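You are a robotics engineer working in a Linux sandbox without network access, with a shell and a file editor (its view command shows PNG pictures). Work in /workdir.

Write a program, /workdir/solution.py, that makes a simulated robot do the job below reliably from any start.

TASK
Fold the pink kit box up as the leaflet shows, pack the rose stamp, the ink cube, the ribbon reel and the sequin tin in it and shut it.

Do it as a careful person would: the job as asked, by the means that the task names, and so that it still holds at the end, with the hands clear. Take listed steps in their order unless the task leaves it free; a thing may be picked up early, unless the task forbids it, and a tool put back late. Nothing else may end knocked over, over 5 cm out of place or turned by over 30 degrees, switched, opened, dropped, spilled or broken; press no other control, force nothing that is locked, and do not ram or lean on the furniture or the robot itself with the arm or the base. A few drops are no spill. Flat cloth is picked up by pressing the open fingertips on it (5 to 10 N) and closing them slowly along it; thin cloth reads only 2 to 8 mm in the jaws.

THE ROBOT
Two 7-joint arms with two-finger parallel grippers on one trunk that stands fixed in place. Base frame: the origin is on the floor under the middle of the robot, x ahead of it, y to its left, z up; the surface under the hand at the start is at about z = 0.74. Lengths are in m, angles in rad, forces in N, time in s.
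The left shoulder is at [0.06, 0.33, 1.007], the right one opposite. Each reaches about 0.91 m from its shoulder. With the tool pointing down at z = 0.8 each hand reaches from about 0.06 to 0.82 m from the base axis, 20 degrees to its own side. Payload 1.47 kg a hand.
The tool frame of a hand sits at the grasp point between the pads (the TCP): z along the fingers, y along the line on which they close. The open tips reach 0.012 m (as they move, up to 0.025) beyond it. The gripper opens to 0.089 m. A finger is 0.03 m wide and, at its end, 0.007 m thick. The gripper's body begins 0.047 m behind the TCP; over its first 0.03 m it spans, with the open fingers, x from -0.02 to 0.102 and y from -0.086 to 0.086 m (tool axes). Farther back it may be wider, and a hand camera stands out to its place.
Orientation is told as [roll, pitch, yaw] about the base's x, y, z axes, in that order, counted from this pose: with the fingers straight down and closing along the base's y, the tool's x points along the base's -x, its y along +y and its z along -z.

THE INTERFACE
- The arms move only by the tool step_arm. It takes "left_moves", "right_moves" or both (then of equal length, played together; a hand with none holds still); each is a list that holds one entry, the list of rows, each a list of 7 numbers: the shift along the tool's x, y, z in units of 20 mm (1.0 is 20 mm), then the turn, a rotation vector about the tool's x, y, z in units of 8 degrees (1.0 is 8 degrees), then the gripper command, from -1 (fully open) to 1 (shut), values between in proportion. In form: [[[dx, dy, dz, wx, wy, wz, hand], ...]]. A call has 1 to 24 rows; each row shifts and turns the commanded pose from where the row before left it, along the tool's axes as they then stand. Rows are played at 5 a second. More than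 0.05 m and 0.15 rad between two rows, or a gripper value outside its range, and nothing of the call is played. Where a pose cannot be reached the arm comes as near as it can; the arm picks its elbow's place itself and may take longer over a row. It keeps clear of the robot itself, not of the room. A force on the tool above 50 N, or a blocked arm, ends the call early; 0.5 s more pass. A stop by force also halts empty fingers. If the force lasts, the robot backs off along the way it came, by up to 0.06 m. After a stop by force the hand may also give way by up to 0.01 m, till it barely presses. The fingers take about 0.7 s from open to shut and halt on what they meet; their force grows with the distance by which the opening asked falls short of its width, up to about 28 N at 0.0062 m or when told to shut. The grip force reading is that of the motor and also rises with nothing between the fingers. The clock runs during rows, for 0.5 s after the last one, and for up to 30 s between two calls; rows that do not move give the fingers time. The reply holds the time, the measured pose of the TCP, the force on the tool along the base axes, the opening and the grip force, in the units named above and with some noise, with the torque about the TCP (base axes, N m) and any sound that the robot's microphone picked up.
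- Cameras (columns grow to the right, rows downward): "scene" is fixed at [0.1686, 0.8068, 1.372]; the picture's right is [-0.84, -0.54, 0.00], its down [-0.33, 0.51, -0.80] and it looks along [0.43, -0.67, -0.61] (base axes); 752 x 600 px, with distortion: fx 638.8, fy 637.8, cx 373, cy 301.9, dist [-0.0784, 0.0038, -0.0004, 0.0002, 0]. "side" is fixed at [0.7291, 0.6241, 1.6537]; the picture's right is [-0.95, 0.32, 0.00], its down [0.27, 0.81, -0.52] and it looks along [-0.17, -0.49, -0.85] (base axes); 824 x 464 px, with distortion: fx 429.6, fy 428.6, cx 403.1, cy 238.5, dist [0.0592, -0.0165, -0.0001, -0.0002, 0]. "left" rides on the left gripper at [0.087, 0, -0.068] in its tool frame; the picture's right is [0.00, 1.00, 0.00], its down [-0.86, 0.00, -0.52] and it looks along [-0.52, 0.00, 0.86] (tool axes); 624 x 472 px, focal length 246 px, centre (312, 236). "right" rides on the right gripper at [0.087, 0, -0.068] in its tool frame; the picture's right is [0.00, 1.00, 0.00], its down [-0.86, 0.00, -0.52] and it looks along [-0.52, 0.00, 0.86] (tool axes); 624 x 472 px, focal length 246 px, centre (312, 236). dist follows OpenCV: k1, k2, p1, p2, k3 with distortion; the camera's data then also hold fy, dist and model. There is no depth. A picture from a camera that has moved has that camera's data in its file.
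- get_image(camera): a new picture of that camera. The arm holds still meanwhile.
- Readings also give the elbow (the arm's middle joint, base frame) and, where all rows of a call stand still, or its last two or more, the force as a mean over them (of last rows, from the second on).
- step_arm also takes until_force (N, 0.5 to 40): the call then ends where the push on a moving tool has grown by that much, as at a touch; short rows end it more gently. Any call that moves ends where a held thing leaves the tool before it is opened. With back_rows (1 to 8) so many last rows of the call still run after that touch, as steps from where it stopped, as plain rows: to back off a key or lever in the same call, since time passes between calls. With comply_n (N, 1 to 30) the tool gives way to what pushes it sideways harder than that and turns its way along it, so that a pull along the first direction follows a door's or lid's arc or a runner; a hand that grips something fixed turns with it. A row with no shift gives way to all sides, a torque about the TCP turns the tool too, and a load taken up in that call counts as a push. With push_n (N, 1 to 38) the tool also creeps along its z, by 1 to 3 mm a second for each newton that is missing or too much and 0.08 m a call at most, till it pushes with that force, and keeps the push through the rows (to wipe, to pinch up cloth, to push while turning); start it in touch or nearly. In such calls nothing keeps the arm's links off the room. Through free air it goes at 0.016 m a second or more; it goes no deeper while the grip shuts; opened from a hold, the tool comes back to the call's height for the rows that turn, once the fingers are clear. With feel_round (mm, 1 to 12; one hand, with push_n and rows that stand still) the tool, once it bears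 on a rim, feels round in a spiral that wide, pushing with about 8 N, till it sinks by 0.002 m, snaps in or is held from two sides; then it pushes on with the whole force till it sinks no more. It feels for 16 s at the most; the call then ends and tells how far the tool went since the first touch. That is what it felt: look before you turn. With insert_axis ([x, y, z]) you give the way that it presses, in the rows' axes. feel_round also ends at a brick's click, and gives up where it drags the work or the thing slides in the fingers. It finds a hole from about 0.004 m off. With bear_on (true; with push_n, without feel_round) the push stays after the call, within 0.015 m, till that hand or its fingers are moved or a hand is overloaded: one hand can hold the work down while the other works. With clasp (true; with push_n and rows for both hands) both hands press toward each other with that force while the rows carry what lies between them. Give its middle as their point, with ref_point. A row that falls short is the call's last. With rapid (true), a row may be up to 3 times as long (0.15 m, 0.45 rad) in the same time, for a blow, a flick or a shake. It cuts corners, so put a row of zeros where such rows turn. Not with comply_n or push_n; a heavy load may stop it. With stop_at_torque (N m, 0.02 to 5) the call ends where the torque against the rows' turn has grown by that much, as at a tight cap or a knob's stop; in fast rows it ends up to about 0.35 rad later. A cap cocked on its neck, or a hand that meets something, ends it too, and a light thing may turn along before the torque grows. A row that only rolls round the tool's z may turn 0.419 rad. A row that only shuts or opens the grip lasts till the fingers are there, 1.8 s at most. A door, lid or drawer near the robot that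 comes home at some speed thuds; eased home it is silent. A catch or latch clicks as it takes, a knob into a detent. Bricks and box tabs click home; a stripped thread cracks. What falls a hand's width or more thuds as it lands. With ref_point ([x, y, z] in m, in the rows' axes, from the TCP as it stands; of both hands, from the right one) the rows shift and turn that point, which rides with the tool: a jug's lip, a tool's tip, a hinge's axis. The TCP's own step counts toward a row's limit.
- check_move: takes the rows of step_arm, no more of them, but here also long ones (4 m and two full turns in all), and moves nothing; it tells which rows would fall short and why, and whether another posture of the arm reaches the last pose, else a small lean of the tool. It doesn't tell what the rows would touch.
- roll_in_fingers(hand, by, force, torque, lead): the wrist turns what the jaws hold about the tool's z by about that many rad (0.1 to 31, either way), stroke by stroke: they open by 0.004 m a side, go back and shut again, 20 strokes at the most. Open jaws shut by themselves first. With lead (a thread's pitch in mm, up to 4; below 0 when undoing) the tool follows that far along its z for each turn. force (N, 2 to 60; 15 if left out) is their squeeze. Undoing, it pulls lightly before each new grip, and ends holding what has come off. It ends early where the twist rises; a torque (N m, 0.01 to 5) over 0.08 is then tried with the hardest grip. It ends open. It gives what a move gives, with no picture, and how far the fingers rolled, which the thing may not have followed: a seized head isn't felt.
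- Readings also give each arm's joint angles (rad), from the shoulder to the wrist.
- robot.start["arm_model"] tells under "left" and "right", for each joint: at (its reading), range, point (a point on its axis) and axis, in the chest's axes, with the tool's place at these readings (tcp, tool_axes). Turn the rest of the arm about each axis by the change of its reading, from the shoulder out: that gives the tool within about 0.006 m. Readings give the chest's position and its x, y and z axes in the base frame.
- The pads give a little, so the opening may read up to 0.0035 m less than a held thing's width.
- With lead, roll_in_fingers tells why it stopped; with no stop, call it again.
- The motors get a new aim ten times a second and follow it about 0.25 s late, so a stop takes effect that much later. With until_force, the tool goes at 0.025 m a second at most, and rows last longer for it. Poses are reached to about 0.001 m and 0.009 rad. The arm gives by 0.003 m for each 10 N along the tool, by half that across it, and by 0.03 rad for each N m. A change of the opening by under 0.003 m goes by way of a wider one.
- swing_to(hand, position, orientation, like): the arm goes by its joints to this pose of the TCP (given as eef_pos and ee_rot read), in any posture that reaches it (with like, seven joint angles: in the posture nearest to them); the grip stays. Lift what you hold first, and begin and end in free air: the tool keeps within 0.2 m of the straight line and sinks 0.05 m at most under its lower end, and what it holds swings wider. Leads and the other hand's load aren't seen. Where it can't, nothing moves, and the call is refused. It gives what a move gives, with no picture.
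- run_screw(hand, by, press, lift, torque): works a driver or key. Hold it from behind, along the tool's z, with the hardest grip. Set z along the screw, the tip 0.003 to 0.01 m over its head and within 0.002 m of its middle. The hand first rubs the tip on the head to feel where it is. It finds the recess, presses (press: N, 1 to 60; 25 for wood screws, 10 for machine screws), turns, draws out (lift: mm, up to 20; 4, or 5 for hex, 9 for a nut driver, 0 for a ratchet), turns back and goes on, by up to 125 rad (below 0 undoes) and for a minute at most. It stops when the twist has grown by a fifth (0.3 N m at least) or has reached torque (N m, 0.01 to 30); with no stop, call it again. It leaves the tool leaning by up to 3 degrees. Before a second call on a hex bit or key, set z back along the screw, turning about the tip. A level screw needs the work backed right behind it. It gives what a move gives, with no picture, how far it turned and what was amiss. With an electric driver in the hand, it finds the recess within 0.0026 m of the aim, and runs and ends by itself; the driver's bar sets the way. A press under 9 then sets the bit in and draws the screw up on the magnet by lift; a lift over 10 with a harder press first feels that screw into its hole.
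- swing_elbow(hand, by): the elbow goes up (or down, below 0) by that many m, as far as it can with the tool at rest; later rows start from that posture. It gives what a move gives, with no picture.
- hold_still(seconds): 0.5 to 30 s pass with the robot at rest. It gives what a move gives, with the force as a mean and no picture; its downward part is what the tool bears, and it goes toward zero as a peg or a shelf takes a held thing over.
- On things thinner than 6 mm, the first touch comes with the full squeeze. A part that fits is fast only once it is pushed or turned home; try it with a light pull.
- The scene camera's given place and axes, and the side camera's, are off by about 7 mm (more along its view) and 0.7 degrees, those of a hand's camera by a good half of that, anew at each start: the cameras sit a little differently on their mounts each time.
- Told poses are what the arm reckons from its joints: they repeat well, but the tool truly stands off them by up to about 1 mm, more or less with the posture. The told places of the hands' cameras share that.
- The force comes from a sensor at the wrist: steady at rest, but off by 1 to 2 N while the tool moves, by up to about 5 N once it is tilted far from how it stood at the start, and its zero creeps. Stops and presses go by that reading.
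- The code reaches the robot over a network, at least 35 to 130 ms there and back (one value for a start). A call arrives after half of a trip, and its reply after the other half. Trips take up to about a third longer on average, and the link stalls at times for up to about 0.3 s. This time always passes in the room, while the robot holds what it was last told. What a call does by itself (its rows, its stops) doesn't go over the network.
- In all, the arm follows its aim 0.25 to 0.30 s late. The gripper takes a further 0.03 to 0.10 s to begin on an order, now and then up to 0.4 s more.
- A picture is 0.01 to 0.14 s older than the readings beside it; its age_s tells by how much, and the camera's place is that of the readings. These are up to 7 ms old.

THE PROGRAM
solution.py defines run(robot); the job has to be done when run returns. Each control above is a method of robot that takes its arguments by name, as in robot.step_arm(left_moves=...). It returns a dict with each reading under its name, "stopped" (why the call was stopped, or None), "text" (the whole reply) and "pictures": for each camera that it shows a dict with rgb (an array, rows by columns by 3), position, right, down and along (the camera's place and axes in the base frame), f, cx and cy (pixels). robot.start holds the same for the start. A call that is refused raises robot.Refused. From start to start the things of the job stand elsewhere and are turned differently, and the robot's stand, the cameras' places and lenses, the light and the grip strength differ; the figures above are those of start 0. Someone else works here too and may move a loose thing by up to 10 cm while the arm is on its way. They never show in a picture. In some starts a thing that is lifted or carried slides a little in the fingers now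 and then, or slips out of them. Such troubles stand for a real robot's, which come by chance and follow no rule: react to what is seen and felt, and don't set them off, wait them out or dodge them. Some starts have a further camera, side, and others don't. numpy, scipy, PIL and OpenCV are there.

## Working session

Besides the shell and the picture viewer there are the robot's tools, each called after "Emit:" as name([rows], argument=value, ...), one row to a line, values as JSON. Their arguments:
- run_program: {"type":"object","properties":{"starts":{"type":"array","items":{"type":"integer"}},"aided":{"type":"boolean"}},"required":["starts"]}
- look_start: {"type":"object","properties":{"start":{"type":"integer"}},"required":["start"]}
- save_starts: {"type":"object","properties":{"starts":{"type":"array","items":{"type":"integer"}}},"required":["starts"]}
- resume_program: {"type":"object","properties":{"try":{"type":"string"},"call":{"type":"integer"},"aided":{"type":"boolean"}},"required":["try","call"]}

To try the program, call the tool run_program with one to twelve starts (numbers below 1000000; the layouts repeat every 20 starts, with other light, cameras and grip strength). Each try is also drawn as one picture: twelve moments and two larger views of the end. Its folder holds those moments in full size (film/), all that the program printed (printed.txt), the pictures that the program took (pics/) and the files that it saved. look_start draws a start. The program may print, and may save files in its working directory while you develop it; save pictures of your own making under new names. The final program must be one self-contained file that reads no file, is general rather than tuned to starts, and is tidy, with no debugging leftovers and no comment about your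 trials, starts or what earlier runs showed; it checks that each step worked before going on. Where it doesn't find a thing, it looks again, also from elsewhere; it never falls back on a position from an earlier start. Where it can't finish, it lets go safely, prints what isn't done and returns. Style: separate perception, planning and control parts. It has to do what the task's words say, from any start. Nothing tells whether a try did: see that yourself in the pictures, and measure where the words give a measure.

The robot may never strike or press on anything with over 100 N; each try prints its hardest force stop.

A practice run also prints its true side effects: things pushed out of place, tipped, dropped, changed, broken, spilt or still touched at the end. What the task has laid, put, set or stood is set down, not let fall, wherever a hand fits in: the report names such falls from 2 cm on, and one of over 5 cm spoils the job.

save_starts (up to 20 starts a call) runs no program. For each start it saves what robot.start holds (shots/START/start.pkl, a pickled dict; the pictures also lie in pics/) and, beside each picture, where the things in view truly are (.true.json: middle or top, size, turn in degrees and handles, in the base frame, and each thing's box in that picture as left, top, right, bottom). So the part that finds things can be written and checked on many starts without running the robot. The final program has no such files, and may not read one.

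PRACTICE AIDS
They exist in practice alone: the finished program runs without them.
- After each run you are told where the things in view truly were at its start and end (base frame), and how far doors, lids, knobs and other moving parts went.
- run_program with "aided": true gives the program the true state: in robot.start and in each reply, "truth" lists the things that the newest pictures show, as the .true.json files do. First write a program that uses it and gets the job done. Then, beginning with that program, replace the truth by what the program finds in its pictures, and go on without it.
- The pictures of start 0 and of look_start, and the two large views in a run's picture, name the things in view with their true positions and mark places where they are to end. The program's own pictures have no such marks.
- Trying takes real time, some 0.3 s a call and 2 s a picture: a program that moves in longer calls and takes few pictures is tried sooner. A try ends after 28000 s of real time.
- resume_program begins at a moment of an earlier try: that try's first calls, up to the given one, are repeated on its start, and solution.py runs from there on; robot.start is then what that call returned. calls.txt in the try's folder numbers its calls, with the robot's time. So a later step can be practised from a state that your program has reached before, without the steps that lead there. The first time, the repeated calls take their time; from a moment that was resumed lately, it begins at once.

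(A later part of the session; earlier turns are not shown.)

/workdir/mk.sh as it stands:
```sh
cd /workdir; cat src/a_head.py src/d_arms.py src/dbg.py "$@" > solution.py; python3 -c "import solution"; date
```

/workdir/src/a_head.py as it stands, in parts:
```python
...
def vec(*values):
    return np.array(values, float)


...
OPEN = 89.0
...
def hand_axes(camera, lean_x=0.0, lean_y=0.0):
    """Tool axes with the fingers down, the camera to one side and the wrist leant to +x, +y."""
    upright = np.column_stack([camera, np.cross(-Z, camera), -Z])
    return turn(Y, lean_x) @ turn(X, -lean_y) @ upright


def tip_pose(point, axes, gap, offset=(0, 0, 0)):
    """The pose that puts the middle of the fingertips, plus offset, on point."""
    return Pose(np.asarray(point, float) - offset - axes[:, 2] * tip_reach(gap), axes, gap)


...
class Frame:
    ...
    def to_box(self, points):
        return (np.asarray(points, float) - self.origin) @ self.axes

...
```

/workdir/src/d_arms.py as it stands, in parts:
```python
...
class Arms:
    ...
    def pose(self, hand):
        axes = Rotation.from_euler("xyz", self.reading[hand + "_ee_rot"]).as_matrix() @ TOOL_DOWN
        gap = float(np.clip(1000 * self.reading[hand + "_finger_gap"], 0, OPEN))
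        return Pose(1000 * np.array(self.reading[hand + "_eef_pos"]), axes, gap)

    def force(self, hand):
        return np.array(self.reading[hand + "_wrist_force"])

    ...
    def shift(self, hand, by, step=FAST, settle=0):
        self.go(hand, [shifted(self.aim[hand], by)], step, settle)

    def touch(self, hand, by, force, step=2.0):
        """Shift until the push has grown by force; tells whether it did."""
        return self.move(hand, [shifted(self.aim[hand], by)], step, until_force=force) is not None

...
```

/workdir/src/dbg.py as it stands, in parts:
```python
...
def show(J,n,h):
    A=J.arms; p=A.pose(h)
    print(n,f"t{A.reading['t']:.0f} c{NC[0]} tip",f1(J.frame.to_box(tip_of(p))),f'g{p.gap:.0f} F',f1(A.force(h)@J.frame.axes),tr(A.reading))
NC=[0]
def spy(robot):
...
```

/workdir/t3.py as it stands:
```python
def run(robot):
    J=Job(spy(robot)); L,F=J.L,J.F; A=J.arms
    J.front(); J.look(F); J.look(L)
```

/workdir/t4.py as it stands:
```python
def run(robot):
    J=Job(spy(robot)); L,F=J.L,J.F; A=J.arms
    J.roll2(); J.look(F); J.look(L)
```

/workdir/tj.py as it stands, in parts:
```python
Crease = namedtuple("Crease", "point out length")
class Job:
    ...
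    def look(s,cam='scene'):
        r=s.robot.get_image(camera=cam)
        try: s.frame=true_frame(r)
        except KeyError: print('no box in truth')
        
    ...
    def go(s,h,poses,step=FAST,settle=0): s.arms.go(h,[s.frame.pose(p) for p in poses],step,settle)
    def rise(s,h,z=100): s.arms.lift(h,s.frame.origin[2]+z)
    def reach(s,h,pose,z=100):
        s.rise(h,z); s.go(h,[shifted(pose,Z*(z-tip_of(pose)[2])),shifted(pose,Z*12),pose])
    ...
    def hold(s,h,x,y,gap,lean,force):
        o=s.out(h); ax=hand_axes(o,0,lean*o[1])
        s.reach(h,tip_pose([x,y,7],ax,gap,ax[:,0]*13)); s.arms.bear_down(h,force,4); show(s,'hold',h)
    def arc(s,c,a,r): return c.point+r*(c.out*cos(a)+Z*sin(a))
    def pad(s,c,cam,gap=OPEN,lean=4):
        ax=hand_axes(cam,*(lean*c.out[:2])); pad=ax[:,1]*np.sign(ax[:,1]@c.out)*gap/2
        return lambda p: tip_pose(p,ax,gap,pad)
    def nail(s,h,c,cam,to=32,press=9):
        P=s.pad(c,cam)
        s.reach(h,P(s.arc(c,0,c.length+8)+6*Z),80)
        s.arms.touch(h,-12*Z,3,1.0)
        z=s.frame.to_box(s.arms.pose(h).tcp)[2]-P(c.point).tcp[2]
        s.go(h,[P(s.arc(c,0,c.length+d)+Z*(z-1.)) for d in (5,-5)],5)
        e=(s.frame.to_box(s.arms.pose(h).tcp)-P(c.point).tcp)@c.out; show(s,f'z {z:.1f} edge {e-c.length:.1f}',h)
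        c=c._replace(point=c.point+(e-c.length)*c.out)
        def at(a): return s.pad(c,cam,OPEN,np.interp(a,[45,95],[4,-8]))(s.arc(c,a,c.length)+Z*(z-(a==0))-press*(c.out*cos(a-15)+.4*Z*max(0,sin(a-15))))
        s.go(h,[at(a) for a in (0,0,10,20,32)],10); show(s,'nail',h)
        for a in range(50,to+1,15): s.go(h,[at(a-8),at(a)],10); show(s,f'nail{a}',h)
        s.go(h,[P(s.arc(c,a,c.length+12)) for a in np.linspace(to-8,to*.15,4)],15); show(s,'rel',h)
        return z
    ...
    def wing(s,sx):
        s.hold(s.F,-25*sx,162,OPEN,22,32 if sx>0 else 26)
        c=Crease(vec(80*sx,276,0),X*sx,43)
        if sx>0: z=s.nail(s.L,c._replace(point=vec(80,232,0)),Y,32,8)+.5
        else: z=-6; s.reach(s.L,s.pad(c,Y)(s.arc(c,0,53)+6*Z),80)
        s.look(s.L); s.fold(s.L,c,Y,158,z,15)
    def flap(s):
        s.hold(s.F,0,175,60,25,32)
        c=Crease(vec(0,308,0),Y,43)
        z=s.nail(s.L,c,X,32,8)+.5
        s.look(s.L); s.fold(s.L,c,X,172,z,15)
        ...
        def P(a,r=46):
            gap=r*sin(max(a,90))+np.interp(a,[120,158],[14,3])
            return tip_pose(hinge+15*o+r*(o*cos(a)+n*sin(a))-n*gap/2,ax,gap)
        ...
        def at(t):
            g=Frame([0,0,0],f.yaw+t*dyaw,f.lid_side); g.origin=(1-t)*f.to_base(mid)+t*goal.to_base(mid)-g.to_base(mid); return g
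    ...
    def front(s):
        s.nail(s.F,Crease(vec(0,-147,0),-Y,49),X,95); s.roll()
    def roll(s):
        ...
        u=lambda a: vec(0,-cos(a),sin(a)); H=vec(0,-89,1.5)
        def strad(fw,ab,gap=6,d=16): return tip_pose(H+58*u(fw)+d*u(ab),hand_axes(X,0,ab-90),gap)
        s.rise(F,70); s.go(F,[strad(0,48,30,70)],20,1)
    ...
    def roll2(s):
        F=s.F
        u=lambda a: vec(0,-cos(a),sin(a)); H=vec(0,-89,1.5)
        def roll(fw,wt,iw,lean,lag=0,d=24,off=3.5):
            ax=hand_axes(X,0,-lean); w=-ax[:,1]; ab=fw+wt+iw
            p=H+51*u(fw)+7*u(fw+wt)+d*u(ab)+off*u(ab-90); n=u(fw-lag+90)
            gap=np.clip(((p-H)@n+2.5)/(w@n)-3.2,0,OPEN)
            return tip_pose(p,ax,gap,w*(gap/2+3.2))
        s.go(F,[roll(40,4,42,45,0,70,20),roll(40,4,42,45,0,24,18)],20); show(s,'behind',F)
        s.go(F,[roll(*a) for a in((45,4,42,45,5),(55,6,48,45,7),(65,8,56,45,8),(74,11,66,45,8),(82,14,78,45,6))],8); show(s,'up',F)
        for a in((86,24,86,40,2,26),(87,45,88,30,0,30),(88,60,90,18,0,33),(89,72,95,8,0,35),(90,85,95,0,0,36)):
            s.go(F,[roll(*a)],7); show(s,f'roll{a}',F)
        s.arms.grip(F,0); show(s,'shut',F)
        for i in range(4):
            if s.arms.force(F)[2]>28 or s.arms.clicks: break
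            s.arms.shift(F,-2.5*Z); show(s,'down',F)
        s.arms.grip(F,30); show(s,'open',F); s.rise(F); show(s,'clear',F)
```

Emit:
resume_program(try="025_start7", call=90, aided=true)

```text
start 7: the program ran to its end; ended at 227 s after 16 calls; force stops 0; side effects: kit box is still touched; picture: runs/026_start7/film.png
truly, at the start (base frame, m): pink kit box middle [0.613, -0.076, 0.741], turned -2.0 degrees; rose stamp middle [0.725, -0.317, 0.751], turned -8.0 degrees; pink kit box inside top [0.613, -0.074, 0.743], turned -2.0 degrees; ink cube middle [0.508, 0.27, 0.75], turned -64.0 degrees; ribbon reel middle [0.803, -0.329, 0.75], turned -83.0 degrees; sequin tin middle [0.756, 0.303, 0.751], turned 128.0 degrees; pink kit box left front ear middle [0.499, -0.186, 0.741], turned to -0.0 degrees (shut 90.0, open 0.0); pink kit box left side middle [0.503, -0.071, 0.741], turned to 0.0 degrees (shut 90.0, open 0.0); pink kit box left lid wing middle [0.523, 0.156, 0.741], turned to 0.0 degrees (shut 90.0, open 0.0); pink kit box left back ear middle [0.508, 0.043, 0.741], turned to 0.0 degrees (shut 90.0, open 0.0); pink kit box front wall middle [0.608, -0.191, 0.741], turned to -0.0 degrees (shut 90.0, open 0.0); pink kit box wall top middle [0.607, -0.22, 0.741], turned to -0.0 degrees (shut 90.0, open 0.0); pink kit box inner wall middle [0.606, -0.248, 0.741], turned to -0.0 degrees (shut 90.0, open 0.0); pink kit box lid middle [0.622, 0.148, 0.741], turned to 0.0 degrees (shut 90.0, open 0.0); pink kit box back wall middle [0.618, 0.039, 0.741], turned to -0.0 degrees (shut 90.0, open 0.0); pink kit box lid flap middle [0.627, 0.253, 0.741], turned to 0.0 degrees (shut 90.0, open 0.0)
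truly, at the end (base frame, m): pink kit box middle [0.543, -0.081, 0.741], turned 0.0 degrees; rose stamp middle [0.725, -0.317, 0.751], turned -8.0 degrees; pink kit box inside top [0.543, -0.08, 0.743], turned 0.0 degrees; ink cube middle [0.462, 0.282, 0.75], turned -105.0 degrees; ribbon reel middle [0.803, -0.329, 0.75], turned -83.0 degrees; sequin tin middle [0.756, 0.303, 0.751], turned 128.0 degrees; pink kit box inner wall middle [0.543, -0.18, 0.8], turned to 69.5 degrees (shut 90.0, open 0.0); pink kit box left back ear middle [0.486, 0.007, 0.768], turned to 83.9 degrees (shut 90.0, open 0.0); pink kit box back wall middle [0.543, 0.033, 0.742], turned to 0.3 degrees (shut 90.0, open 0.0); pink kit box right back ear middle [0.601, 0.008, 0.77], turned to 83.4 degrees (shut 90.0, open 0.0); pink kit box wall top middle [0.543, -0.202, 0.785], turned to 31.4 degrees (shut 90.0, open 0.0); pink kit box left side middle [0.457, -0.081, 0.767], turned to 86.9 degrees (shut 90.0, open 0.0); pink kit box right side middle [0.629, -0.081, 0.767], turned to 84.2 degrees (shut 90.0, open 0.0); pink kit box front wall middle [0.543, -0.186, 0.762], turned to 51.8 degrees (shut 90.0, open 0.0); pink kit box left front ear middle [0.486, -0.169, 0.769], turned to 86.0 degrees (shut 90.0, open 0.0); pink kit box right front ear middle [0.6, -0.17, 0.77], turned to 83.6 degrees (shut 90.0, open 0.0)
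truly, parts that move: pink kit box left front ear turns from 90 (shut) to 0 (open) degrees: -0 at the start, -10.7 to 159.5 on the way, 86 at the end; pink kit box left side turns from 90 (shut) to 0 (open) degrees: 0 at the start, 0 to 87.8 on the way, 86.9 at the end; pink kit box left lid wing turns from 90 (shut) to 0 (open) degrees: 0 at the start, 0 to 0 on the way, 0 at the end; pink kit box left back ear turns from 90 (shut) to 0 (open) degrees: 0 at the start, -10.7 to 159.5 on the way, 83.9 at the end; pink kit box front wall turns from 90 (shut) to 0 (open) degrees: -0 at the start, -0.1 to 90.6 on the way, 51.8 at the end; pink kit box wall top turns from 90 (shut) to 0 (open) degrees: -0 at the start, -0.8 to 59.9 on the way, 31.4 at the end; pink kit box inner wall turns from 90 (shut) to 0 (open) degrees: -0 at the start, -0 to 121.2 on the way, 69.5 at the end; pink kit box lid turns from 90 (shut) to 0 (open) degrees: 0 at the start, -0.2 to 0.1 on the way, -0.2 at the end
behind t209 c2 tip -0.3,-156.9,57.1 g4 F -0.1,-0.1,0.1 box 542,-81,0 IW=41 WT=6 FW=37 LS=86 RS=83 LFE=86 RFE=84 LBE=84 RBE=83
up t212 c3 tip 0.2,-86.2,50.3 g37 F 0.9,-0.8,3.4 box 542,-81,0 IW=73 WT=14 FW=82 LFE=88 RFE=88
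roll(86, 24, 86, 40, 2, 26) t213 c4 tip 0.3,-79.3,43.0 g38 F -0.2,-0.4,4.1 box 542,-81,0 IW=84 WT=16 FW=89 RFE=90
roll(87, 45, 88, 30, 0, 30) t215 c5 tip 1.4,-77.4,35.8 g33 F -1.2,-0.2,8.5 box 542,-81,0 IW=104 WT=18 LFE=91
roll(88, 60, 90, 18, 0, 33) t216 c6 tip 2.3,-77.0,33.6 g28 F -2.7,0.5,15.2 box 542,-81,0 IW=110 WT=24
roll(89, 72, 95, 8, 0, 35) t217 c7 tip 2.5,-78.9,32.1 g24 F -5.6,0.9,21.8 box 542,-81,0 IW=113 WT=32 RS=85 LFE=90
roll(90, 85, 95, 0, 0, 36) t218 c8 tip 2.5,-81.2,29.9 g19 F -7.0,1.6,23.2 box 542,-81,0 IW=115 WT=40
shut t221 c9 tip 2.6,-85.8,25.1 g9 F -4.2,-2.6,16.0 box 542,-81,0 IW=121 WT=58 LS=88 RS=88
down t221 c10 tip 2.7,-85.7,25.0 g9 F -5.6,-2.6,20.4 box 542,-81,0 
down t222 c11 tip 2.7,-85.7,25.0 g9 F -7.7,-3.2,24.7 box 542,-81,0 
down t223 c12 tip 2.8,-85.7,24.9 g9 F -8.2,-4.4,28.7 box 543,-81,0 IW=120 WT=60
open t225 c13 tip 2.4,-85.2,25.4 g30 F -1.2,1.4,2.1 box 543,-81,0 IW=108 WT=48
clear t227 c14 tip -0.3,-87.0,99.4 g30 F -0.4,-0.3,0.0 box 543,-81,0 IW=70 WT=31 FW=52 RS=84 LFE=86 RFE=84
```

```bash
cd /workdir
python3 - <<'E'
s=open('tj.py').read()
s=s.replace("s.nail(s.F,Crease(vec(0,-147,0),-Y,49),X,95); s.roll()","""F=s.F; c=Crease(vec(0,-140,0),-Y,56); P=s.pad(c,X)
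        z=s.nail(F,c,X,40)
        s.go(F,[P(s.arc(c,0,62)+Z*z),P(s.arc(c,0,53)+Z*z)],5); show(s,'in',F)
        for aa in((8,16,24,32),(40,50,60),(70,80,90,100,112)):
            s.go(F,[P(s.arc(c,a,np.interp(a,[0,30,90],[53,50,48]))) for a in aa],8); show(s,f'a{aa[-1]}',F)
        s.go(F,[P(s.arc(c,a,r)) for a,r in((80,50),(50,54),(35,72))],14); show(s,'rel',F)
        s.roll()""")
s=s.replace("for a in (0,0,10,20,32)],10)","for a in (0,0,10,20,30,to)],10)").replace("        for a in range(50,to+1,15): s.go(h,[at(a-8),at(a)],10); show(s,f'nail{a}',h)\n","")
s=s.replace("tip_pose(H+58*u(fw)+d*u(ab),hand_axes(X,0,ab-90),gap)","tip_pose(H+52*u(fw)+(d+6)*u(ab),hand_axes(X,0,ab-90),gap)")
a=s.index("        s.go(F,[roll(40,4,42,45,0,70,20)"); b=s.index("            s.go(F,[roll(*a)],7)")
s=s[:a]+'''        s.go(F,[roll(40,42,4,45,0,70,20),roll(40,42,4,45,0,24,18)],20); show(s,'behind',F)
        s.go(F,[roll(*a) for a in((45,42,4,45,5),(55,48,6,45,7),(65,56,8,45,8),(74,66,11,45,8),(82,78,14,45,6))],8); show(s,'up',F)
        for a in((86,88,20,40,3,24),(87,90,42,30,1,24),(88,90,60,18,0,25),(89,88,78,8,0,27),(90,85,95,0,0,29)):
'''+s[b:]
s=s.replace("            s.go(F,[roll(*a)],7); show(s,f'roll{a}',F)\n","            s.go(F,[roll(*a)],7); show(s,f'roll{a}',F)\n            if s.arms.force(F)[2]>30: break\n")
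open('tj.py','w').write(s)
E
sh mk.sh tj.py t3.py; sed -n 72,75p runs/025_start7/calls.txt
```

```text
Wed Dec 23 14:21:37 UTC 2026
72 174.9 s step_arm
73 176.5 s step_arm
74 180.3 s step_arm
75 182.6 s step_arm
```

Emit:
resume_program(try="025_start7", call=73, aided=true)

```text
start 7: the program ran to its end; ended at 232 s after 36 calls; force stops 0; side effects: kit box is still touched; picture: runs/027_start7/film.png
truly, at the start (base frame, m): pink kit box middle [0.613, -0.076, 0.741], turned -2.0 degrees; rose stamp middle [0.725, -0.317, 0.751], turned -8.0 degrees; pink kit box inside top [0.613, -0.074, 0.743], turned -2.0 degrees; ink cube middle [0.508, 0.27, 0.75], turned -64.0 degrees; ribbon reel middle [0.803, -0.329, 0.75], turned -83.0 degrees; sequin tin middle [0.756, 0.303, 0.751], turned 128.0 degrees; pink kit box left front ear middle [0.499, -0.186, 0.741], turned to -0.0 degrees (shut 90.0, open 0.0); pink kit box left side middle [0.503, -0.071, 0.741], turned to 0.0 degrees (shut 90.0, open 0.0); pink kit box left lid wing middle [0.523, 0.156, 0.741], turned to 0.0 degrees (shut 90.0, open 0.0); pink kit box left back ear middle [0.508, 0.043, 0.741], turned to 0.0 degrees (shut 90.0, open 0.0); pink kit box front wall middle [0.608, -0.191, 0.741], turned to -0.0 degrees (shut 90.0, open 0.0); pink kit box wall top middle [0.607, -0.22, 0.741], turned to -0.0 degrees (shut 90.0, open 0.0); pink kit box inner wall middle [0.606, -0.248, 0.741], turned to -0.0 degrees (shut 90.0, open 0.0); pink kit box lid middle [0.622, 0.148, 0.741], turned to 0.0 degrees (shut 90.0, open 0.0); pink kit box back wall middle [0.618, 0.039, 0.741], turned to -0.0 degrees (shut 90.0, open 0.0); pink kit box lid flap middle [0.627, 0.253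, 0.741], turned to 0.0 degrees (shut 90.0, open 0.0)
truly, at the end (base frame, m): pink kit box middle [0.543, -0.082, 0.741], turned 0.0 degrees; rose stamp middle [0.725, -0.317, 0.751], turned -8.0 degrees; pink kit box inside top [0.543, -0.08, 0.743], turned 0.0 degrees; ink cube middle [0.462, 0.282, 0.75], turned -105.0 degrees; ribbon reel middle [0.803, -0.329, 0.75], turned -83.0 degrees; sequin tin middle [0.756, 0.303, 0.751], turned 128.0 degrees; pink kit box inner wall middle [0.543, -0.179, 0.799], turned to 56.5 degrees (shut 90.0, open 0.0); pink kit box left back ear middle [0.486, 0.007, 0.768], turned to 83.9 degrees (shut 90.0, open 0.0); pink kit box back wall middle [0.543, 0.033, 0.742], turned to 0.4 degrees (shut 90.0, open 0.0); pink kit box right back ear middle [0.601, 0.007, 0.77], turned to 83.4 degrees (shut 90.0, open 0.0); pink kit box wall top middle [0.543, -0.202, 0.785], turned to 46.3 degrees (shut 90.0, open 0.0); pink kit box left side middle [0.457, -0.082, 0.767], turned to 86.9 degrees (shut 90.0, open 0.0); pink kit box right side middle [0.629, -0.082, 0.767], turned to 84.2 degrees (shut 90.0, open 0.0); pink kit box front wall middle [0.543, -0.187, 0.761], turned to 51.0 degrees (shut 90.0, open 0.0); pink kit box left front ear middle [0.486, -0.169, 0.769], turned to 86.0 degrees (shut 90.0, open 0.0); pink kit box right front ear middle [0.6, -0.171, 0.77], turned to 83.6 degrees (shut 90.0, open 0.0)
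truly, parts that move: pink kit box left front ear turns from 90 (shut) to 0 (open) degrees: -0 at the start, -10.7 to 159.5 on the way, 86 at the end; pink kit box left side turns from 90 (shut) to 0 (open) degrees: 0 at the start, 0 to 89.6 on the way, 86.9 at the end; pink kit box left lid wing turns from 90 (shut) to 0 (open) degrees: 0 at the start, 0 to 0 on the way, 0 at the end; pink kit box left back ear turns from 90 (shut) to 0 (open) degrees: 0 at the start, -10.7 to 159.5 on the way, 83.9 at the end; pink kit box front wall turns from 90 (shut) to 0 (open) degrees: -0 at the start, -0.1 to 89.1 on the way, 51 at the end; pink kit box wall top turns from 90 (shut) to 0 (open) degrees: -0 at the start, -0.8 to 92.4 on the way, 46.3 at the end; pink kit box inner wall turns from 90 (shut) to 0 (open) degrees: -0 at the start, -0 to 97.5 on the way, 56.5 at the end; pink kit box lid turns from 90 (shut) to 0 (open) degrees: 0 at the start, -0.2 to 0.1 on the way, -0.2 at the end
LFE=86 RFE=84 LBE=84 RBE=83
nail t186 c5 tip 0.6,-136.6,38.4 g89 F -2.1,-9.4,4.0 box 542,-82,0 IW=20 WT=23
rel t187 c6 tip 0.2,-162.9,9.5 g89 F -0.3,0.0,0.3 box 542,-82,0 IW=5 WT=6
in t189 c7 tip 0.8,-149.1,3.3 g89 F 1.1,-1.8,1.2 box 542,-82,0 
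a32 t190 c8 tip 0.2,-140.8,28.9 g89 F 0.1,-5.1,1.0 box 542,-82,0 IW=13 WT=16 FW=6
a60 t192 c9 tip 0.3,-122.2,46.1 g89 F -1.4,-4.8,2.6 box 542,-82,0 IW=21 WT=37
a112 t194 c10 tip 0.3,-78.1,47.2 g89 F -0.5,-2.6,1.3 box 542,-82,0 IW=19 WT=92
rel t196 c11 tip 0.3,-154.5,43.6 g89 F -0.4,-0.1,0.1 box 542,-82,0 IW=8 WT=44 FW=1
strad t202 c14 tip -1.2,-155.3,18.3 g6 F -0.2,0.1,0.1 box 542,-82,0 
cr20,62 t203 c15 tip -0.7,-148.7,37.6 g6 F -0.4,-1.1,-1.0 box 542,-82,0 WT=54 FW=8
cr45,80 t204 c16 tip -1.4,-131.3,58.1 g7 F -1.1,-2.5,-1.8 box 542,-82,0 WT=57 FW=27
cr70,98 t206 c17 tip -1.2,-106.4,71.5 g8 F -1.4,-2.7,-1.0 box 542,-82,0 WT=54 FW=50
cr96,116 t207 c18 tip -1.1,-75.3,73.5 g9 F -2.6,-3.4,1.8 box 542,-81,0 FW=74 LFE=88 RFE=87
rel t211 c19 tip -1.0,-125.6,108.5 g25 F 0.0,-0.1,-0.1 box 542,-81,0 WT=45 FW=33 LFE=86 RFE=84
behind t213 c20 tip -1.2,-153.6,57.7 g9 F -0.2,-0.4,0.0 box 542,-81,0 
up t216 c21 tip -0.2,-82.6,43.4 g43 F 0.1,-0.5,4.3 box 542,-81,0 IW=14 WT=79 FW=77 LFE=88 RFE=96
roll(86, 88, 20, 40, 3, 24) t217 c22 tip -1.0,-78.7,37.9 g40 F -0.4,-0.4,5.6 box 542,-81,0 IW=17 WT=88 FW=81 LS=89 RS=90 LFE=90 RFE=99
roll(87, 90, 42, 30, 1, 24) t219 c23 tip -0.9,-78.7,37.4 g34 F -4.8,-1.1,13.9 box 542,-81,0 IW=40 WT=78 RS=92 LFE=89 RFE=96
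roll(88, 90, 60, 18, 0, 25) t220 c24 tip -0.4,-79.7,32.6 g23 F 2.3,2.1,3.7 box 542,-81,0 IW=85 WT=60 FW=86 RS=89 RFE=89
  [25] stopped in row 2 (right hand): the held thing left the tool; the commanded pose is now the measured one
roll(89, 88, 78, 8, 0, 27) t223 c26 tip -1.3,-81.6,26.1 g17 F -0.3,3.0,0.7 box 542,-81,0 WT=80 FW=89
roll(90, 85, 95, 0, 0, 29) t224 c27 tip -1.3,-82.8,26.4 g16 F -2.7,5.4,4.4 box 542,-81,0 IW=87
shut t225 c28 tip -1.3,-83.2,26.5 g15 F -4.1,4.2,6.8 box 542,-82,0 IW=92 WT=77
down t226 c29 tip -1.2,-83.3,26.5 g14 F -5.0,4.6,8.0 box 542,-82,0 IW=94
down t227 c30 tip -1.1,-83.1,26.8 g14 F -7.7,3.4,13.9 box 542,-82,0 WT=76
down t228 c31 tip -1.0,-83.2,26.8 g14 F -10.9,2.3,20.6 box 542,-82,0 IW=96
down t228 c32 tip -0.9,-83.3,26.7 g14 F -13.9,1.3,26.8 box 543,-82,0 IW=98 WT=74
open t230 c33 tip -0.7,-83.9,27.7 g30 F 1.2,1.6,1.4 box 543,-82,0 IW=86 WT=68
clear t232 c34 tip -0.5,-87.1,99.9 g30 F 0.2,-0.1,-0.2 box 543,-82,0 IW=56 WT=46 FW=51 LS=87 RS=84 LFE=86 RFE=84
```

```bash
cd /workdir && python3 - <<'E'
s=open('tj.py').read()
s=s.replace("((86,88,20,40,3,24),(87,90,42,30,1,24),(88,90,60,18,0,25),(89,88,78,8,0,27),(90,85,95,0,0,29))","((86,88,20,40,2,24),(88,85,45,30,0,24),(89,80,68,18,0,27),(90,78,78,6,0,34),(90,72,95,0,0,36))")
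a=s.index("        for i in range(4):")
s=s[:a]+'''        for i in range(4):
            if s.arms.force(F)[2]<-14 or s.arms.clicks or s.arms.pose(F).gap<10: break
            s.arms.shift(F,2*Z); show(s,'up',F)
        for i in range(8):
'''+s[a+len("        for i in range(4):\n"):]
open('tj.py','w').write(s)
s=open('src/dbg.py').read()
s=s.replace("g{p.gap:.0f}","g{p.gap:.1f}")
open('src/dbg.py','w').write(s)
E
sh mk.sh tj.py t4.py
```

```text
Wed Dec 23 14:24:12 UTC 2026
```

Emit:
resume_program(try="027_start7", call=92, aided=true)

```text
start 7: the program ran to its end; ended at 233 s after 20 calls; force stops 0; side effects: kit box is still touched; picture: runs/028_start7/film.png
truly, at the start (base frame, m): pink kit box middle [0.613, -0.076, 0.741], turned -2.0 degrees; rose stamp middle [0.725, -0.317, 0.751], turned -8.0 degrees; pink kit box inside top [0.613, -0.074, 0.743], turned -2.0 degrees; ink cube middle [0.508, 0.27, 0.75], turned -64.0 degrees; ribbon reel middle [0.803, -0.329, 0.75], turned -83.0 degrees; sequin tin middle [0.756, 0.303, 0.751], turned 128.0 degrees; pink kit box left front ear middle [0.499, -0.186, 0.741], turned to -0.0 degrees (shut 90.0, open 0.0); pink kit box left side middle [0.503, -0.071, 0.741], turned to 0.0 degrees (shut 90.0, open 0.0); pink kit box left lid wing middle [0.523, 0.156, 0.741], turned to 0.0 degrees (shut 90.0, open 0.0); pink kit box left back ear middle [0.508, 0.043, 0.741], turned to 0.0 degrees (shut 90.0, open 0.0); pink kit box front wall middle [0.608, -0.191, 0.741], turned to -0.0 degrees (shut 90.0, open 0.0); pink kit box wall top middle [0.607, -0.22, 0.741], turned to -0.0 degrees (shut 90.0, open 0.0); pink kit box inner wall middle [0.606, -0.248, 0.741], turned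 to -0.0 degrees (shut 90.0, open 0.0); pink kit box lid middle [0.622, 0.148, 0.741], turned to 0.0 degrees (shut 90.0, open 0.0); pink kit box back wall middle [0.618, 0.039, 0.741], turned to -0.0 degrees (shut 90.0, open 0.0); pink kit box lid flap middle [0.627, 0.253, 0.741], turned to 0.0 degrees (shut 90.0, open 0.0)
truly, at the end (base frame, m): pink kit box middle [0.543, -0.081, 0.741], turned 0.0 degrees; rose stamp middle [0.725, -0.317, 0.751], turned -8.0 degrees; pink kit box inside top [0.543, -0.08, 0.743], turned 0.0 degrees; ink cube middle [0.462, 0.282, 0.75], turned -105.0 degrees; ribbon reel middle [0.803, -0.329, 0.75], turned -83.0 degrees; sequin tin middle [0.756, 0.303, 0.751], turned 128.0 degrees; pink kit box left back ear middle [0.486, 0.007, 0.768], turned to 83.9 degrees (shut 90.0, open 0.0); pink kit box back wall middle [0.543, 0.033, 0.742], turned to 0.3 degrees (shut 90.0, open 0.0); pink kit box right back ear middle [0.599, 0.008, 0.768], turned to 83.4 degrees (shut 90.0, open 0.0); pink kit box wall top middle [0.543, -0.167, 0.794], turned to 72.0 degrees (shut 90.0, open 0.0); pink kit box left side middle [0.458, -0.081, 0.767], turned to 88.4 degrees (shut 90.0, open 0.0); pink kit box inner wall middle [0.543, -0.164, 0.769], turned to 106.9 degrees (shut 90.0, open 0.0); pink kit box front wall middle [0.543, -0.171, 0.767], turned to 89.8 degrees (shut 90.0, open 0.0); pink kit box right side middle [0.627, -0.081, 0.767], turned to 88.4 degrees (shut 90.0, open 0.0); pink kit box right front ear middle [0.598, -0.167, 0.768], turned to 89.6 degrees (shut 90.0, open 0.0); pink kit box lid middle [0.543, 0.143, 0.742], turned to -0.4 degrees (shut 90.0, open 0.0)
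truly, parts that move: pink kit box left front ear turns from 90 (shut) to 0 (open) degrees: -0 at the start, -0 to 89.9 on the way, 89.6 at the end; pink kit box left side turns from 90 (shut) to 0 (open) degrees: 0 at the start, 0 to 89.8 on the way, 88.4 at the end; pink kit box left lid wing turns from 90 (shut) to 0 (open) degrees: 0 at the start, 0 to 0 on the way, 0 at the end; pink kit box left back ear turns from 90 (shut) to 0 (open) degrees: 0 at the start, 0 to 83.9 on the way, 83.9 at the end; pink kit box front wall turns from 90 (shut) to 0 (open) degrees: -0 at the start, -0 to 90.4 on the way, 89.8 at the end; pink kit box wall top turns from 90 (shut) to 0 (open) degrees: -0 at the start, -0.7 to 92.4 on the way, 72 at the end; pink kit box inner wall turns from 90 (shut) to 0 (open) degrees: -0 at the start, -0 to 110.4 on the way, 106.9 at the end; pink kit box lid turns from 90 (shut) to 0 (open) degrees: 0 at the start, -0.4 to 0 on the way, -0.4 at the end
behind t213 c2 tip 0.7,-154.5,58.2 g9.5 F -0.1,-0.1,-0.1 box 542,-81,0 IW=8 WT=45 FW=33 LS=86 RS=83 LFE=86 RFE=84 LBE=84 RBE=83
up t217 c3 tip 0.7,-83.4,44.2 g42.8 F 0.9,-0.7,3.7 box 542,-81,0 IW=15 WT=79 FW=75 LFE=88 RFE=93
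roll(86, 88, 20, 40, 2, 24) t218 c4 tip 0.9,-79.6,38.7 g39.5 F -1.8,-1.5,5.6 box 542,-81,0 IW=18 WT=88 FW=79 LS=89 RS=90 LFE=90 RFE=96
roll(88, 85, 45, 30, 0, 24) t219 c5 tip 0.9,-79.8,36.0 g33.6 F -1.8,-1.2,8.1 box 542,-81,0 IW=51 WT=71 FW=81 RS=92 RFE=95
roll(89, 80, 68, 18, 0, 27) t220 c6 tip 0.9,-80.0,34.4 g26.3 F -3.8,-1.2,11.6 box 542,-81,0 IW=92 WT=45 FW=86
  [7] stopped in row 2 (right hand): the held thing left the tool; the commanded pose is now the measured one
roll(90, 78, 78, 6, 0, 34) t222 c8 tip 0.4,-79.5,24.2 g23.5 F 1.6,2.0,0.8 box 542,-81,0 IW=80 WT=73 FW=88 RS=88 RFE=89
roll(90, 72, 95, 0, 0, 36) t224 c9 tip -0.4,-83.3,20.9 g18.8 F 0.6,1.1,1.2 box 542,-81,0 IW=87 WT=78
shut t225 c10 tip -0.2,-85.8,21.2 g9.2 F -2.2,-4.9,3.3 box 542,-81,0 IW=110 WT=70 FW=90
down t226 c11 tip -0.2,-86.1,21.1 g9.2 F -2.8,-4.1,8.4 box 542,-81,0 
down t227 c12 tip -0.2,-86.1,21.0 g9.2 F -4.7,-3.7,11.6 box 542,-81,0 
down t227 c13 tip -0.2,-86.0,21.0 g9.2 F -6.3,-4.5,15.5 box 542,-81,0 
down t228 c14 tip -0.1,-86.0,21.0 g9.2 F -9.2,-5.5,21.2 box 542,-81,0 
down t229 c15 tip -0.0,-86.0,20.9 g9.2 F -11.9,-6.4,25.4 box 542,-81,0 
down t230 c16 tip -0.0,-85.9,20.8 g9.2 F -14.4,-7.4,31.6 box 543,-81,0 IW=109 WT=72
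open t232 c17 tip 0.2,-86.2,20.9 g30.5 F 0.0,-0.3,-0.1 box 543,-81,0 IW=107
clear t233 c18 tip 0.2,-83.0,100.4 g30.5 F 0.0,-0.2,-0.2 box 543,-81,0
```

```bash
cd /workdir && grep -i -c "click" runs/028_start7/printed.txt; tail -4 runs/028_start7/calls.txt
cat > t4.py <<'E'
def run(robot):
    s=J=Job(spy(robot)); L,F=J.L,J.F; A=J.arms
    s.look(L)
    for x in (0,45,-45):
        s.reach(F,tip_pose([x,-84,62],hand_axes(-Y),0),80)
        for i in range(9):
            A.shift(F,-2.5*Z); show(s,f'down{x}',F)
            if A.force(F)[2]>32: break
        s.rise(F,80); show(s,'clear',F)
        if A.clicks: break
    s.look(L)
E
sh mk.sh tj.py t4.py
```

```text
0
109 231.9 s step_arm
110 233.3 s step_arm
111 233.3 s get_image
112 233.4 s get_image
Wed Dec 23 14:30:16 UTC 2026
```

Emit:
resume_program(try="028_start7", call=110, aided=true)

```text
start 7: the program ran to its end; ended at 245 s after 14 calls; force stops 0; side effects: kit box is still touched; picture: runs/029_start7/film.png
truly, at the start (base frame, m): pink kit box middle [0.613, -0.076, 0.741], turned -2.0 degrees; rose stamp middle [0.725, -0.317, 0.751], turned -8.0 degrees; pink kit box inside top [0.613, -0.074, 0.743], turned -2.0 degrees; ink cube middle [0.508, 0.27, 0.75], turned -64.0 degrees; ribbon reel middle [0.803, -0.329, 0.75], turned -83.0 degrees; sequin tin middle [0.756, 0.303, 0.751], turned 128.0 degrees; pink kit box left front ear middle [0.499, -0.186, 0.741], turned to -0.0 degrees (shut 90.0, open 0.0); pink kit box left side middle [0.503, -0.071, 0.741], turned to 0.0 degrees (shut 90.0, open 0.0); pink kit box left lid wing middle [0.523, 0.156, 0.741], turned to 0.0 degrees (shut 90.0, open 0.0); pink kit box left back ear middle [0.508, 0.043, 0.741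], turned to 0.0 degrees (shut 90.0, open 0.0); pink kit box front wall middle [0.608, -0.191, 0.741], turned to -0.0 degrees (shut 90.0, open 0.0); pink kit box wall top middle [0.607, -0.22, 0.741], turned to -0.0 degrees (shut 90.0, open 0.0); pink kit box inner wall middle [0.606, -0.248, 0.741], turned to -0.0 degrees (shut 90.0, open 0.0); pink kit box lid middle [0.622, 0.148, 0.741], turned to 0.0 degrees (shut 90.0, open 0.0); pink kit box back wall middle [0.618, 0.039, 0.741], turned to -0.0 degrees (shut 90.0, open 0.0); pink kit box lid flap middle [0.627, 0.253, 0.741], turned to 0.0 degrees (shut 90.0, open 0.0)
truly, at the end (base frame, m): pink kit box middle [0.543, -0.081, 0.741], turned 0.0 degrees; rose stamp middle [0.725, -0.317, 0.751], turned -8.0 degrees; pink kit box inside top [0.543, -0.08, 0.743], turned 0.0 degrees; ink cube middle [0.462, 0.282, 0.75], turned -105.0 degrees; ribbon reel middle [0.803, -0.329, 0.75], turned -83.0 degrees; sequin tin middle [0.756, 0.303, 0.751], turned 128.0 degrees; pink kit box wall top middle [0.543, -0.167, 0.793], turned to 87.9 degrees (shut 90.0, open 0.0); pink kit box left back ear middle [0.487, 0.007, 0.767], turned to 83.9 degrees (shut 90.0, open 0.0); pink kit box back wall middle [0.543, 0.033, 0.742], turned to 0.3 degrees (shut 90.0, open 0.0); pink kit box right back ear middle [0.599, 0.008, 0.767], turned to 83.4 degrees (shut 90.0, open 0.0); pink kit box inner wall middle [0.543, -0.163, 0.768], turned to 91.3 degrees (shut 90.0, open 0.0); pink kit box front wall middle [0.543, -0.171, 0.767], turned to 89.4 degrees (shut 90.0, open 0.0); pink kit box left side middle [0.458, -0.081, 0.767], turned to 89.1 degrees (shut 90.0, open 0.0); pink kit box right side middle [0.627, -0.081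, 0.767], turned to 89.1 degrees (shut 90.0, open 0.0); pink kit box lid middle [0.543, 0.143, 0.742], turned to -0.4 degrees (shut 90.0, open 0.0); pink kit box left lid wing middle [0.443, 0.146, 0.742], turned to -0.0 degrees (shut 90.0, open 0.0)
truly, parts that move: pink kit box left front ear turns from 90 (shut) to 0 (open) degrees: -0 at the start, -0 to 90.5 on the way, 89.6 at the end; pink kit box left side turns from 90 (shut) to 0 (open) degrees: 0 at the start, 0 to 89.8 on the way, 89.1 at the end; pink kit box left lid wing turns from 90 (shut) to 0 (open) degrees: 0 at the start, 0 to 0 on the way, -0 at the end; pink kit box left back ear turns from 90 (shut) to 0 (open) degrees: 0 at the start, 0 to 83.9 on the way, 83.9 at the end; pink kit box front wall turns from 90 (shut) to 0 (open) degrees: -0 at the start, -0 to 90.5 on the way, 89.4 at the end; pink kit box wall top turns from 90 (shut) to 0 (open) degrees: -0 at the start, -0 to 87.9 on the way, 87.9 at the end; pink kit box inner wall turns from 90 (shut) to 0 (open) degrees: -0 at the start, -0 to 110.4 on the way, 91.3 at the end; pink kit box lid turns from 90 (shut) to 0 (open) degrees: 0 at the start, -0.4 to 0 on the way, -0.4 at the end
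down0 t238 c4 tip -0.6,-84.3,58.1 g0.0 F -0.1,-0.1,-0.1 box 543,-81,0 IW=107 WT=72 FW=90 LS=88 RS=88 LFE=90 RFE=90 LBE=84 RBE=83
down0 t238 c5 tip -0.3,-84.4,55.9 g0.0 F -0.3,-0.5,0.7 box 543,-81,0 
down0 t239 c6 tip 0.0,-84.0,55.4 g0.0 F -1.2,-1.1,4.1 box 543,-81,0 IW=104 WT=74
  [7] heard: click, click
down0 t240 c7 tip 0.2,-83.7,54.3 g0.0 F -2.8,-1.1,7.2 box 543,-81,0 IW=99 WT=80
down0 t241 c8 tip 0.3,-83.7,54.2 g0.0 F -3.1,-0.9,9.9 box 543,-81,0 
down0 t242 c9 tip -0.1,-83.0,54.2 g0.0 F -7.9,-1.4,16.3 box 543,-81,0 
down0 t242 c10 tip -0.1,-82.9,53.8 g0.0 F -9.9,-2.3,20.0 box 543,-81,0 IW=96 WT=83
down0 t243 c11 tip 0.1,-82.8,53.7 g0.0 F -11.9,-2.8,23.7 box 543,-81,0 IW=94 WT=86
down0 t244 c12 tip 0.2,-82.7,53.5 g0.0 F -13.7,-3.5,27.7 box 543,-81,0 IW=92 WT=88
clear t245 c13 tip -0.5,-84.5,78.7 g0.0 F 0.0,-0.4,-0.2 box 543,-81,0
```

```bash
cd /workdir
cat > t4.py <<'E'
def run(robot):
    s=J=Job(spy(robot)); L,F=J.L,J.F; A=J.arms
    A.shift(L,6*Z,3); s.rise(L,120); s.go(L,[tip_pose([0,330,120],hand_axes(Y),OPEN)])
    s.wing(1); s.wing(-1); s.flap(); s.rise(F); s.look('side'); s.look('scene')
E
sh mk.sh tj.py t4.py; tail -3 runs/029_start7/calls.txt
```

```text
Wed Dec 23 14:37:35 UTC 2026
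122 244.0 s step_arm
123 245.2 s step_arm
124 245.2 s get_image
```

Emit:
resume_program(try="029_start7", call=123, aided=true)

```text
start 7: the program ran to its end; ended at 381 s after 57 calls; force stops 0; side effects: none; picture: runs/030_start7/film.png
truly, at the start (base frame, m): pink kit box middle [0.613, -0.076, 0.741], turned -2.0 degrees; rose stamp middle [0.725, -0.317, 0.751], turned -8.0 degrees; pink kit box inside top [0.613, -0.074, 0.743], turned -2.0 degrees; ink cube middle [0.508, 0.27, 0.75], turned -64.0 degrees; ribbon reel middle [0.803, -0.329, 0.75], turned -83.0 degrees; sequin tin middle [0.756, 0.303, 0.751], turned 128.0 degrees; pink kit box left front ear middle [0.499, -0.186, 0.741], turned to -0.0 degrees (shut 90.0, open 0.0); pink kit box left side middle [0.503, -0.071, 0.741], turned to 0.0 degrees (shut 90.0, open 0.0); pink kit box left lid wing middle [0.523, 0.156, 0.741], turned to 0.0 degrees (shut 90.0, open 0.0); pink kit box left back ear middle [0.508, 0.043, 0.741], turned to 0.0 degrees (shut 90.0, open 0.0); pink kit box front wall middle [0.608, -0.191, 0.741], turned to -0.0 degrees (shut 90.0, open 0.0); pink kit box wall top middle [0.607, -0.22, 0.741], turned to -0.0 degrees (shut 90.0, open 0.0); pink kit box inner wall middle [0.606, -0.248, 0.741], turned to -0.0 degrees (shut 90.0, open 0.0); pink kit box lid middle [0.622, 0.148, 0.741], turned to 0.0 degrees (shut 90.0, open 0.0); pink kit box back wall middle [0.618, 0.039, 0.741], turned to -0.0 degrees (shut 90.0, open 0.0); pink kit box lid flap middle [0.627, 0.253, 0.741], turned to 0.0 degrees (shut 90.0, open 0.0)
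truly, at the end (base frame, m): pink kit box middle [0.548, -0.073, 0.742], turned -3.0 degrees; rose stamp middle [0.725, -0.317, 0.751], turned -8.0 degrees; ink cube middle [0.458, 0.284, 0.75], turned -109.0 degrees; ribbon reel middle [0.803, -0.329, 0.75], turned -83.0 degrees; sequin tin middle [0.756, 0.303, 0.751], turned 128.0 degrees; pink kit box lid flap middle [0.566, 0.229, 0.762], turned to 103.6 degrees (shut 90.0, open 0.0); pink kit box lid middle [0.561, 0.151, 0.741], turned to 0.1 degrees (shut 90.0, open 0.0); pink kit box left back ear middle [0.498, 0.019, 0.768], turned to 83.6 degrees (shut 90.0, open 0.0); pink kit box right lid wing middle [0.638, 0.149, 0.761], turned to 97.1 degrees (shut 90.0, open 0.0); pink kit box back wall middle [0.555, 0.041, 0.742], turned to -0.1 degrees (shut 90.0, open 0.0); pink kit box right back ear middle [0.609, 0.012, 0.768], turned to 83.2 degrees (shut 90.0, open 0.0); pink kit box left lid wing middle [0.463, 0.16, 0.745], turned to 10.8 degrees (shut 90.0, open 0.0); pink kit box left side middle [0.464, -0.068, 0.767], turned to 89.1 degrees (shut 90.0, open 0.0); pink kit box right side middle [0.633, -0.078, 0.767], turned to 89.1 degrees (shut 90.0, open 0.0); pink kit box wall top middle [0.543, -0.159, 0.793], turned to 87.6 degrees (shut 90.0, open 0.0); pink kit box inner wall middle [0.544, -0.155, 0.768], turned to 91.6 degrees (shut 90.0, open 0.0)
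truly, parts that move: pink kit box left front ear turns from 90 (shut) to 0 (open) degrees: -0 at the start, -0 to -0 on the way, -0 at the end; pink kit box left side turns from 90 (shut) to 0 (open) degrees: 0 at the start, 0 to 89.2 on the way, 89.1 at the end; pink kit box left lid wing turns from 90 (shut) to 0 (open) degrees: 0 at the start, 0 to 10.8 on the way, 10.8 at the end; pink kit box left back ear turns from 90 (shut) to 0 (open) degrees: 0 at the start, 0 to 83.9 on the way, 83.6 at the end; pink kit box front wall turns from 90 (shut) to 0 (open) degrees: -0 at the start, -0 to 90.5 on the way, 89.4 at the end; pink kit box wall top turns from 90 (shut) to 0 (open) degrees: -0 at the start, -0 to 87.9 on the way, 87.6 at the end; pink kit box inner wall turns from 90 (shut) to 0 (open) degrees: -0 at the start, -0 to 106.9 on the way, 91.6 at the end; pink kit box lid turns from 90 (shut) to 0 (open) degrees: 0 at the start, -0.4 to 0.3 on the way, 0.1 at the end
  [3] stopped in row 3 (left hand): the held thing left the tool; the commanded pose is now the measured one
hold t262 c11 tip -27.1,174.4,7.3 g89.0 F -1.1,-0.7,31.5 box 539,-79,0 IW=91 LS=89 RS=89 LBE=84 RBE=83
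z 0.4 edge -4.9 t267 c14 tip 73.7,232.9,3.4 g88.8 F 3.1,-0.5,1.5 box 539,-79,0 
nail t269 c15 tip 63.9,234.7,27.5 g89.0 F 9.5,1.1,0.4 box 540,-78,1 RW=34
rel t271 c16 tip 84.3,232.1,7.2 g88.5 F -0.2,-0.1,-0.2 box 540,-78,1 RW=13
30 t275 c19 tip 69.2,276.6,21.5 g88.8 F 5.8,-0.4,-1.4 box 540,-78,1 RW=40
to t278 c20 tip 27.6,276.7,17.5 g45.6 F 2.3,1.0,3.4 box 540,-78,1 RW=155
wait t294 c21 tip 27.1,276.3,16.8 g45.6 F 1.7,0.7,2.6 box 540,-78,1 RW=157
rel t296 c23 tip 47.5,276.2,80.1 g45.1 F -0.6,-0.4,-0.1 box 540,-78,1 RW=94
hold t304 c27 tip 33.2,173.3,18.0 g89.0 F 1.3,-2.7,25.1 box 540,-78,1 RW=88
30 t309 c31 tip -71.9,278.3,15.4 g88.8 F -7.3,1.6,-1.0 box 539,-77,0 tilt4 LW=7 RW=92
to t312 c32 tip -25.6,276.2,14.0 g44.8 F 0.0,0.0,-0.2 box 546,-75,-3 LW=11 RW=162
wait t328 c33 tip -25.8,276.1,14.1 g44.8 F -0.5,0.0,-0.3 box 546,-75,-3 
rel t331 c35 tip -47.1,276.4,79.7 g44.8 F -0.4,-0.3,-0.3 box 546,-75,-3 
hold t342 c41 tip -2.7,186.9,8.1 g64.1 F -0.9,0.1,32.1 box 548,-73,-3 RW=97
z 0.2 edge 7.0 t349 c44 tip 0.2,313.7,2.7 g89.0 F -2.5,16.1,3.9 box 548,-73,-3 
nail t351 c45 tip -0.4,307.4,24.9 g89.0 F -2.7,10.5,2.3 box 548,-73,-3 FL=31
rel t352 c46 tip 0.3,325.2,7.8 g88.8 F -0.4,0.1,-0.2 box 548,-73,-3 FL=10
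30 t356 c49 tip 0.4,299.8,20.4 g88.8 F -0.5,6.0,-0.2 box 548,-73,-3 FL=34
to t359 c50 tip 0.6,253.1,8.6 g45.6 F -1.7,2.4,4.7 box 548,-73,-3 FL=172
wait t375 c51 tip 0.7,253.0,8.6 g45.6 F -1.3,2.3,4.8 box 548,-74,-3 
rel t378 c53 tip 0.2,276.5,80.4 g44.8 F -0.2,0.2,0.4 box 548,-74,-3 FL=104
  [54] stopped in row 8 (right hand): the held thing left the tool; the commanded pose is now the measured one
```

```bash
cd /workdir && python3 - <<'E'
s=open('tj.py').read()
s=s.replace("s.hold(s.F,-25*sx,162,OPEN,22,32 if sx>0 else 26)","s.hold(s.F,*((-25,162,OPEN,22,32) if sx>0 else (5,162,50,22,30)))")
s+='''    def back(s):
        L=s.L; s.hold(s.F,0,-40,50,18,20); s.look('side')
        c=Crease(vec(0,89,0),Y,220.5); P=s.pad(c,X,OPEN,35)
        s.reach(L,P(s.arc(c,0,c.length+8)+6*Z),80)
        s.arms.touch(L,-12*Z,3,1.0)
        z=s.frame.to_box(s.arms.pose(L).tcp)[2]-P(c.point).tcp[2]; show(s,f'z{z:.1f}',L)
        s.go(L,[P(s.arc(c,0,c.length+d)+Z*z) for d in (5,-5)],5); show(s,'in',L)
        for aa in ((3,10),(20,30),(40,50)):
            s.go(L,[P(s.arc(c,a,c.length-6)+Z*z) for a in aa],12); show(s,f'a{aa[-1]}',L)
        s.go(L,[P(s.arc(c,a,c.length+d)+Z*z) for a,d in ((35,-5),(22,-4),(20,20))],15); show(s,'rel',L)
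        s.go(L,[P(s.arc(c,a,c.length+d)) for a,d in ((11,20),(11,-12))],15); show(s,'in',L)
        for a,r,l,g in((25,208,35,89),(40,206,45,89),(55,200,50,89),(70,195,50,89),(85,190,50,89),(100,190,50,89)):
            s.go(L,[s.pad(c,X,g,l)(s.arc(c,a,r))],15); show(s,f'a{a}',L)
'''
open('tj.py','w').write(s)
E
cat > t4.py <<'E'
def run(robot):
    s=J=Job(spy(robot)); L,F=J.L,J.F; A=J.arms
    s.wing(-1); s.rise(F); s.look('side'); show(s,'done',F); s.back()
E
sh mk.sh tj.py t4.py; tail -3 runs/030_start7/calls.txt
```

```text
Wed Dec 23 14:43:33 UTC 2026
178 381.0 s step_arm
179 381.0 s get_image
180 381.1 s get_image
```

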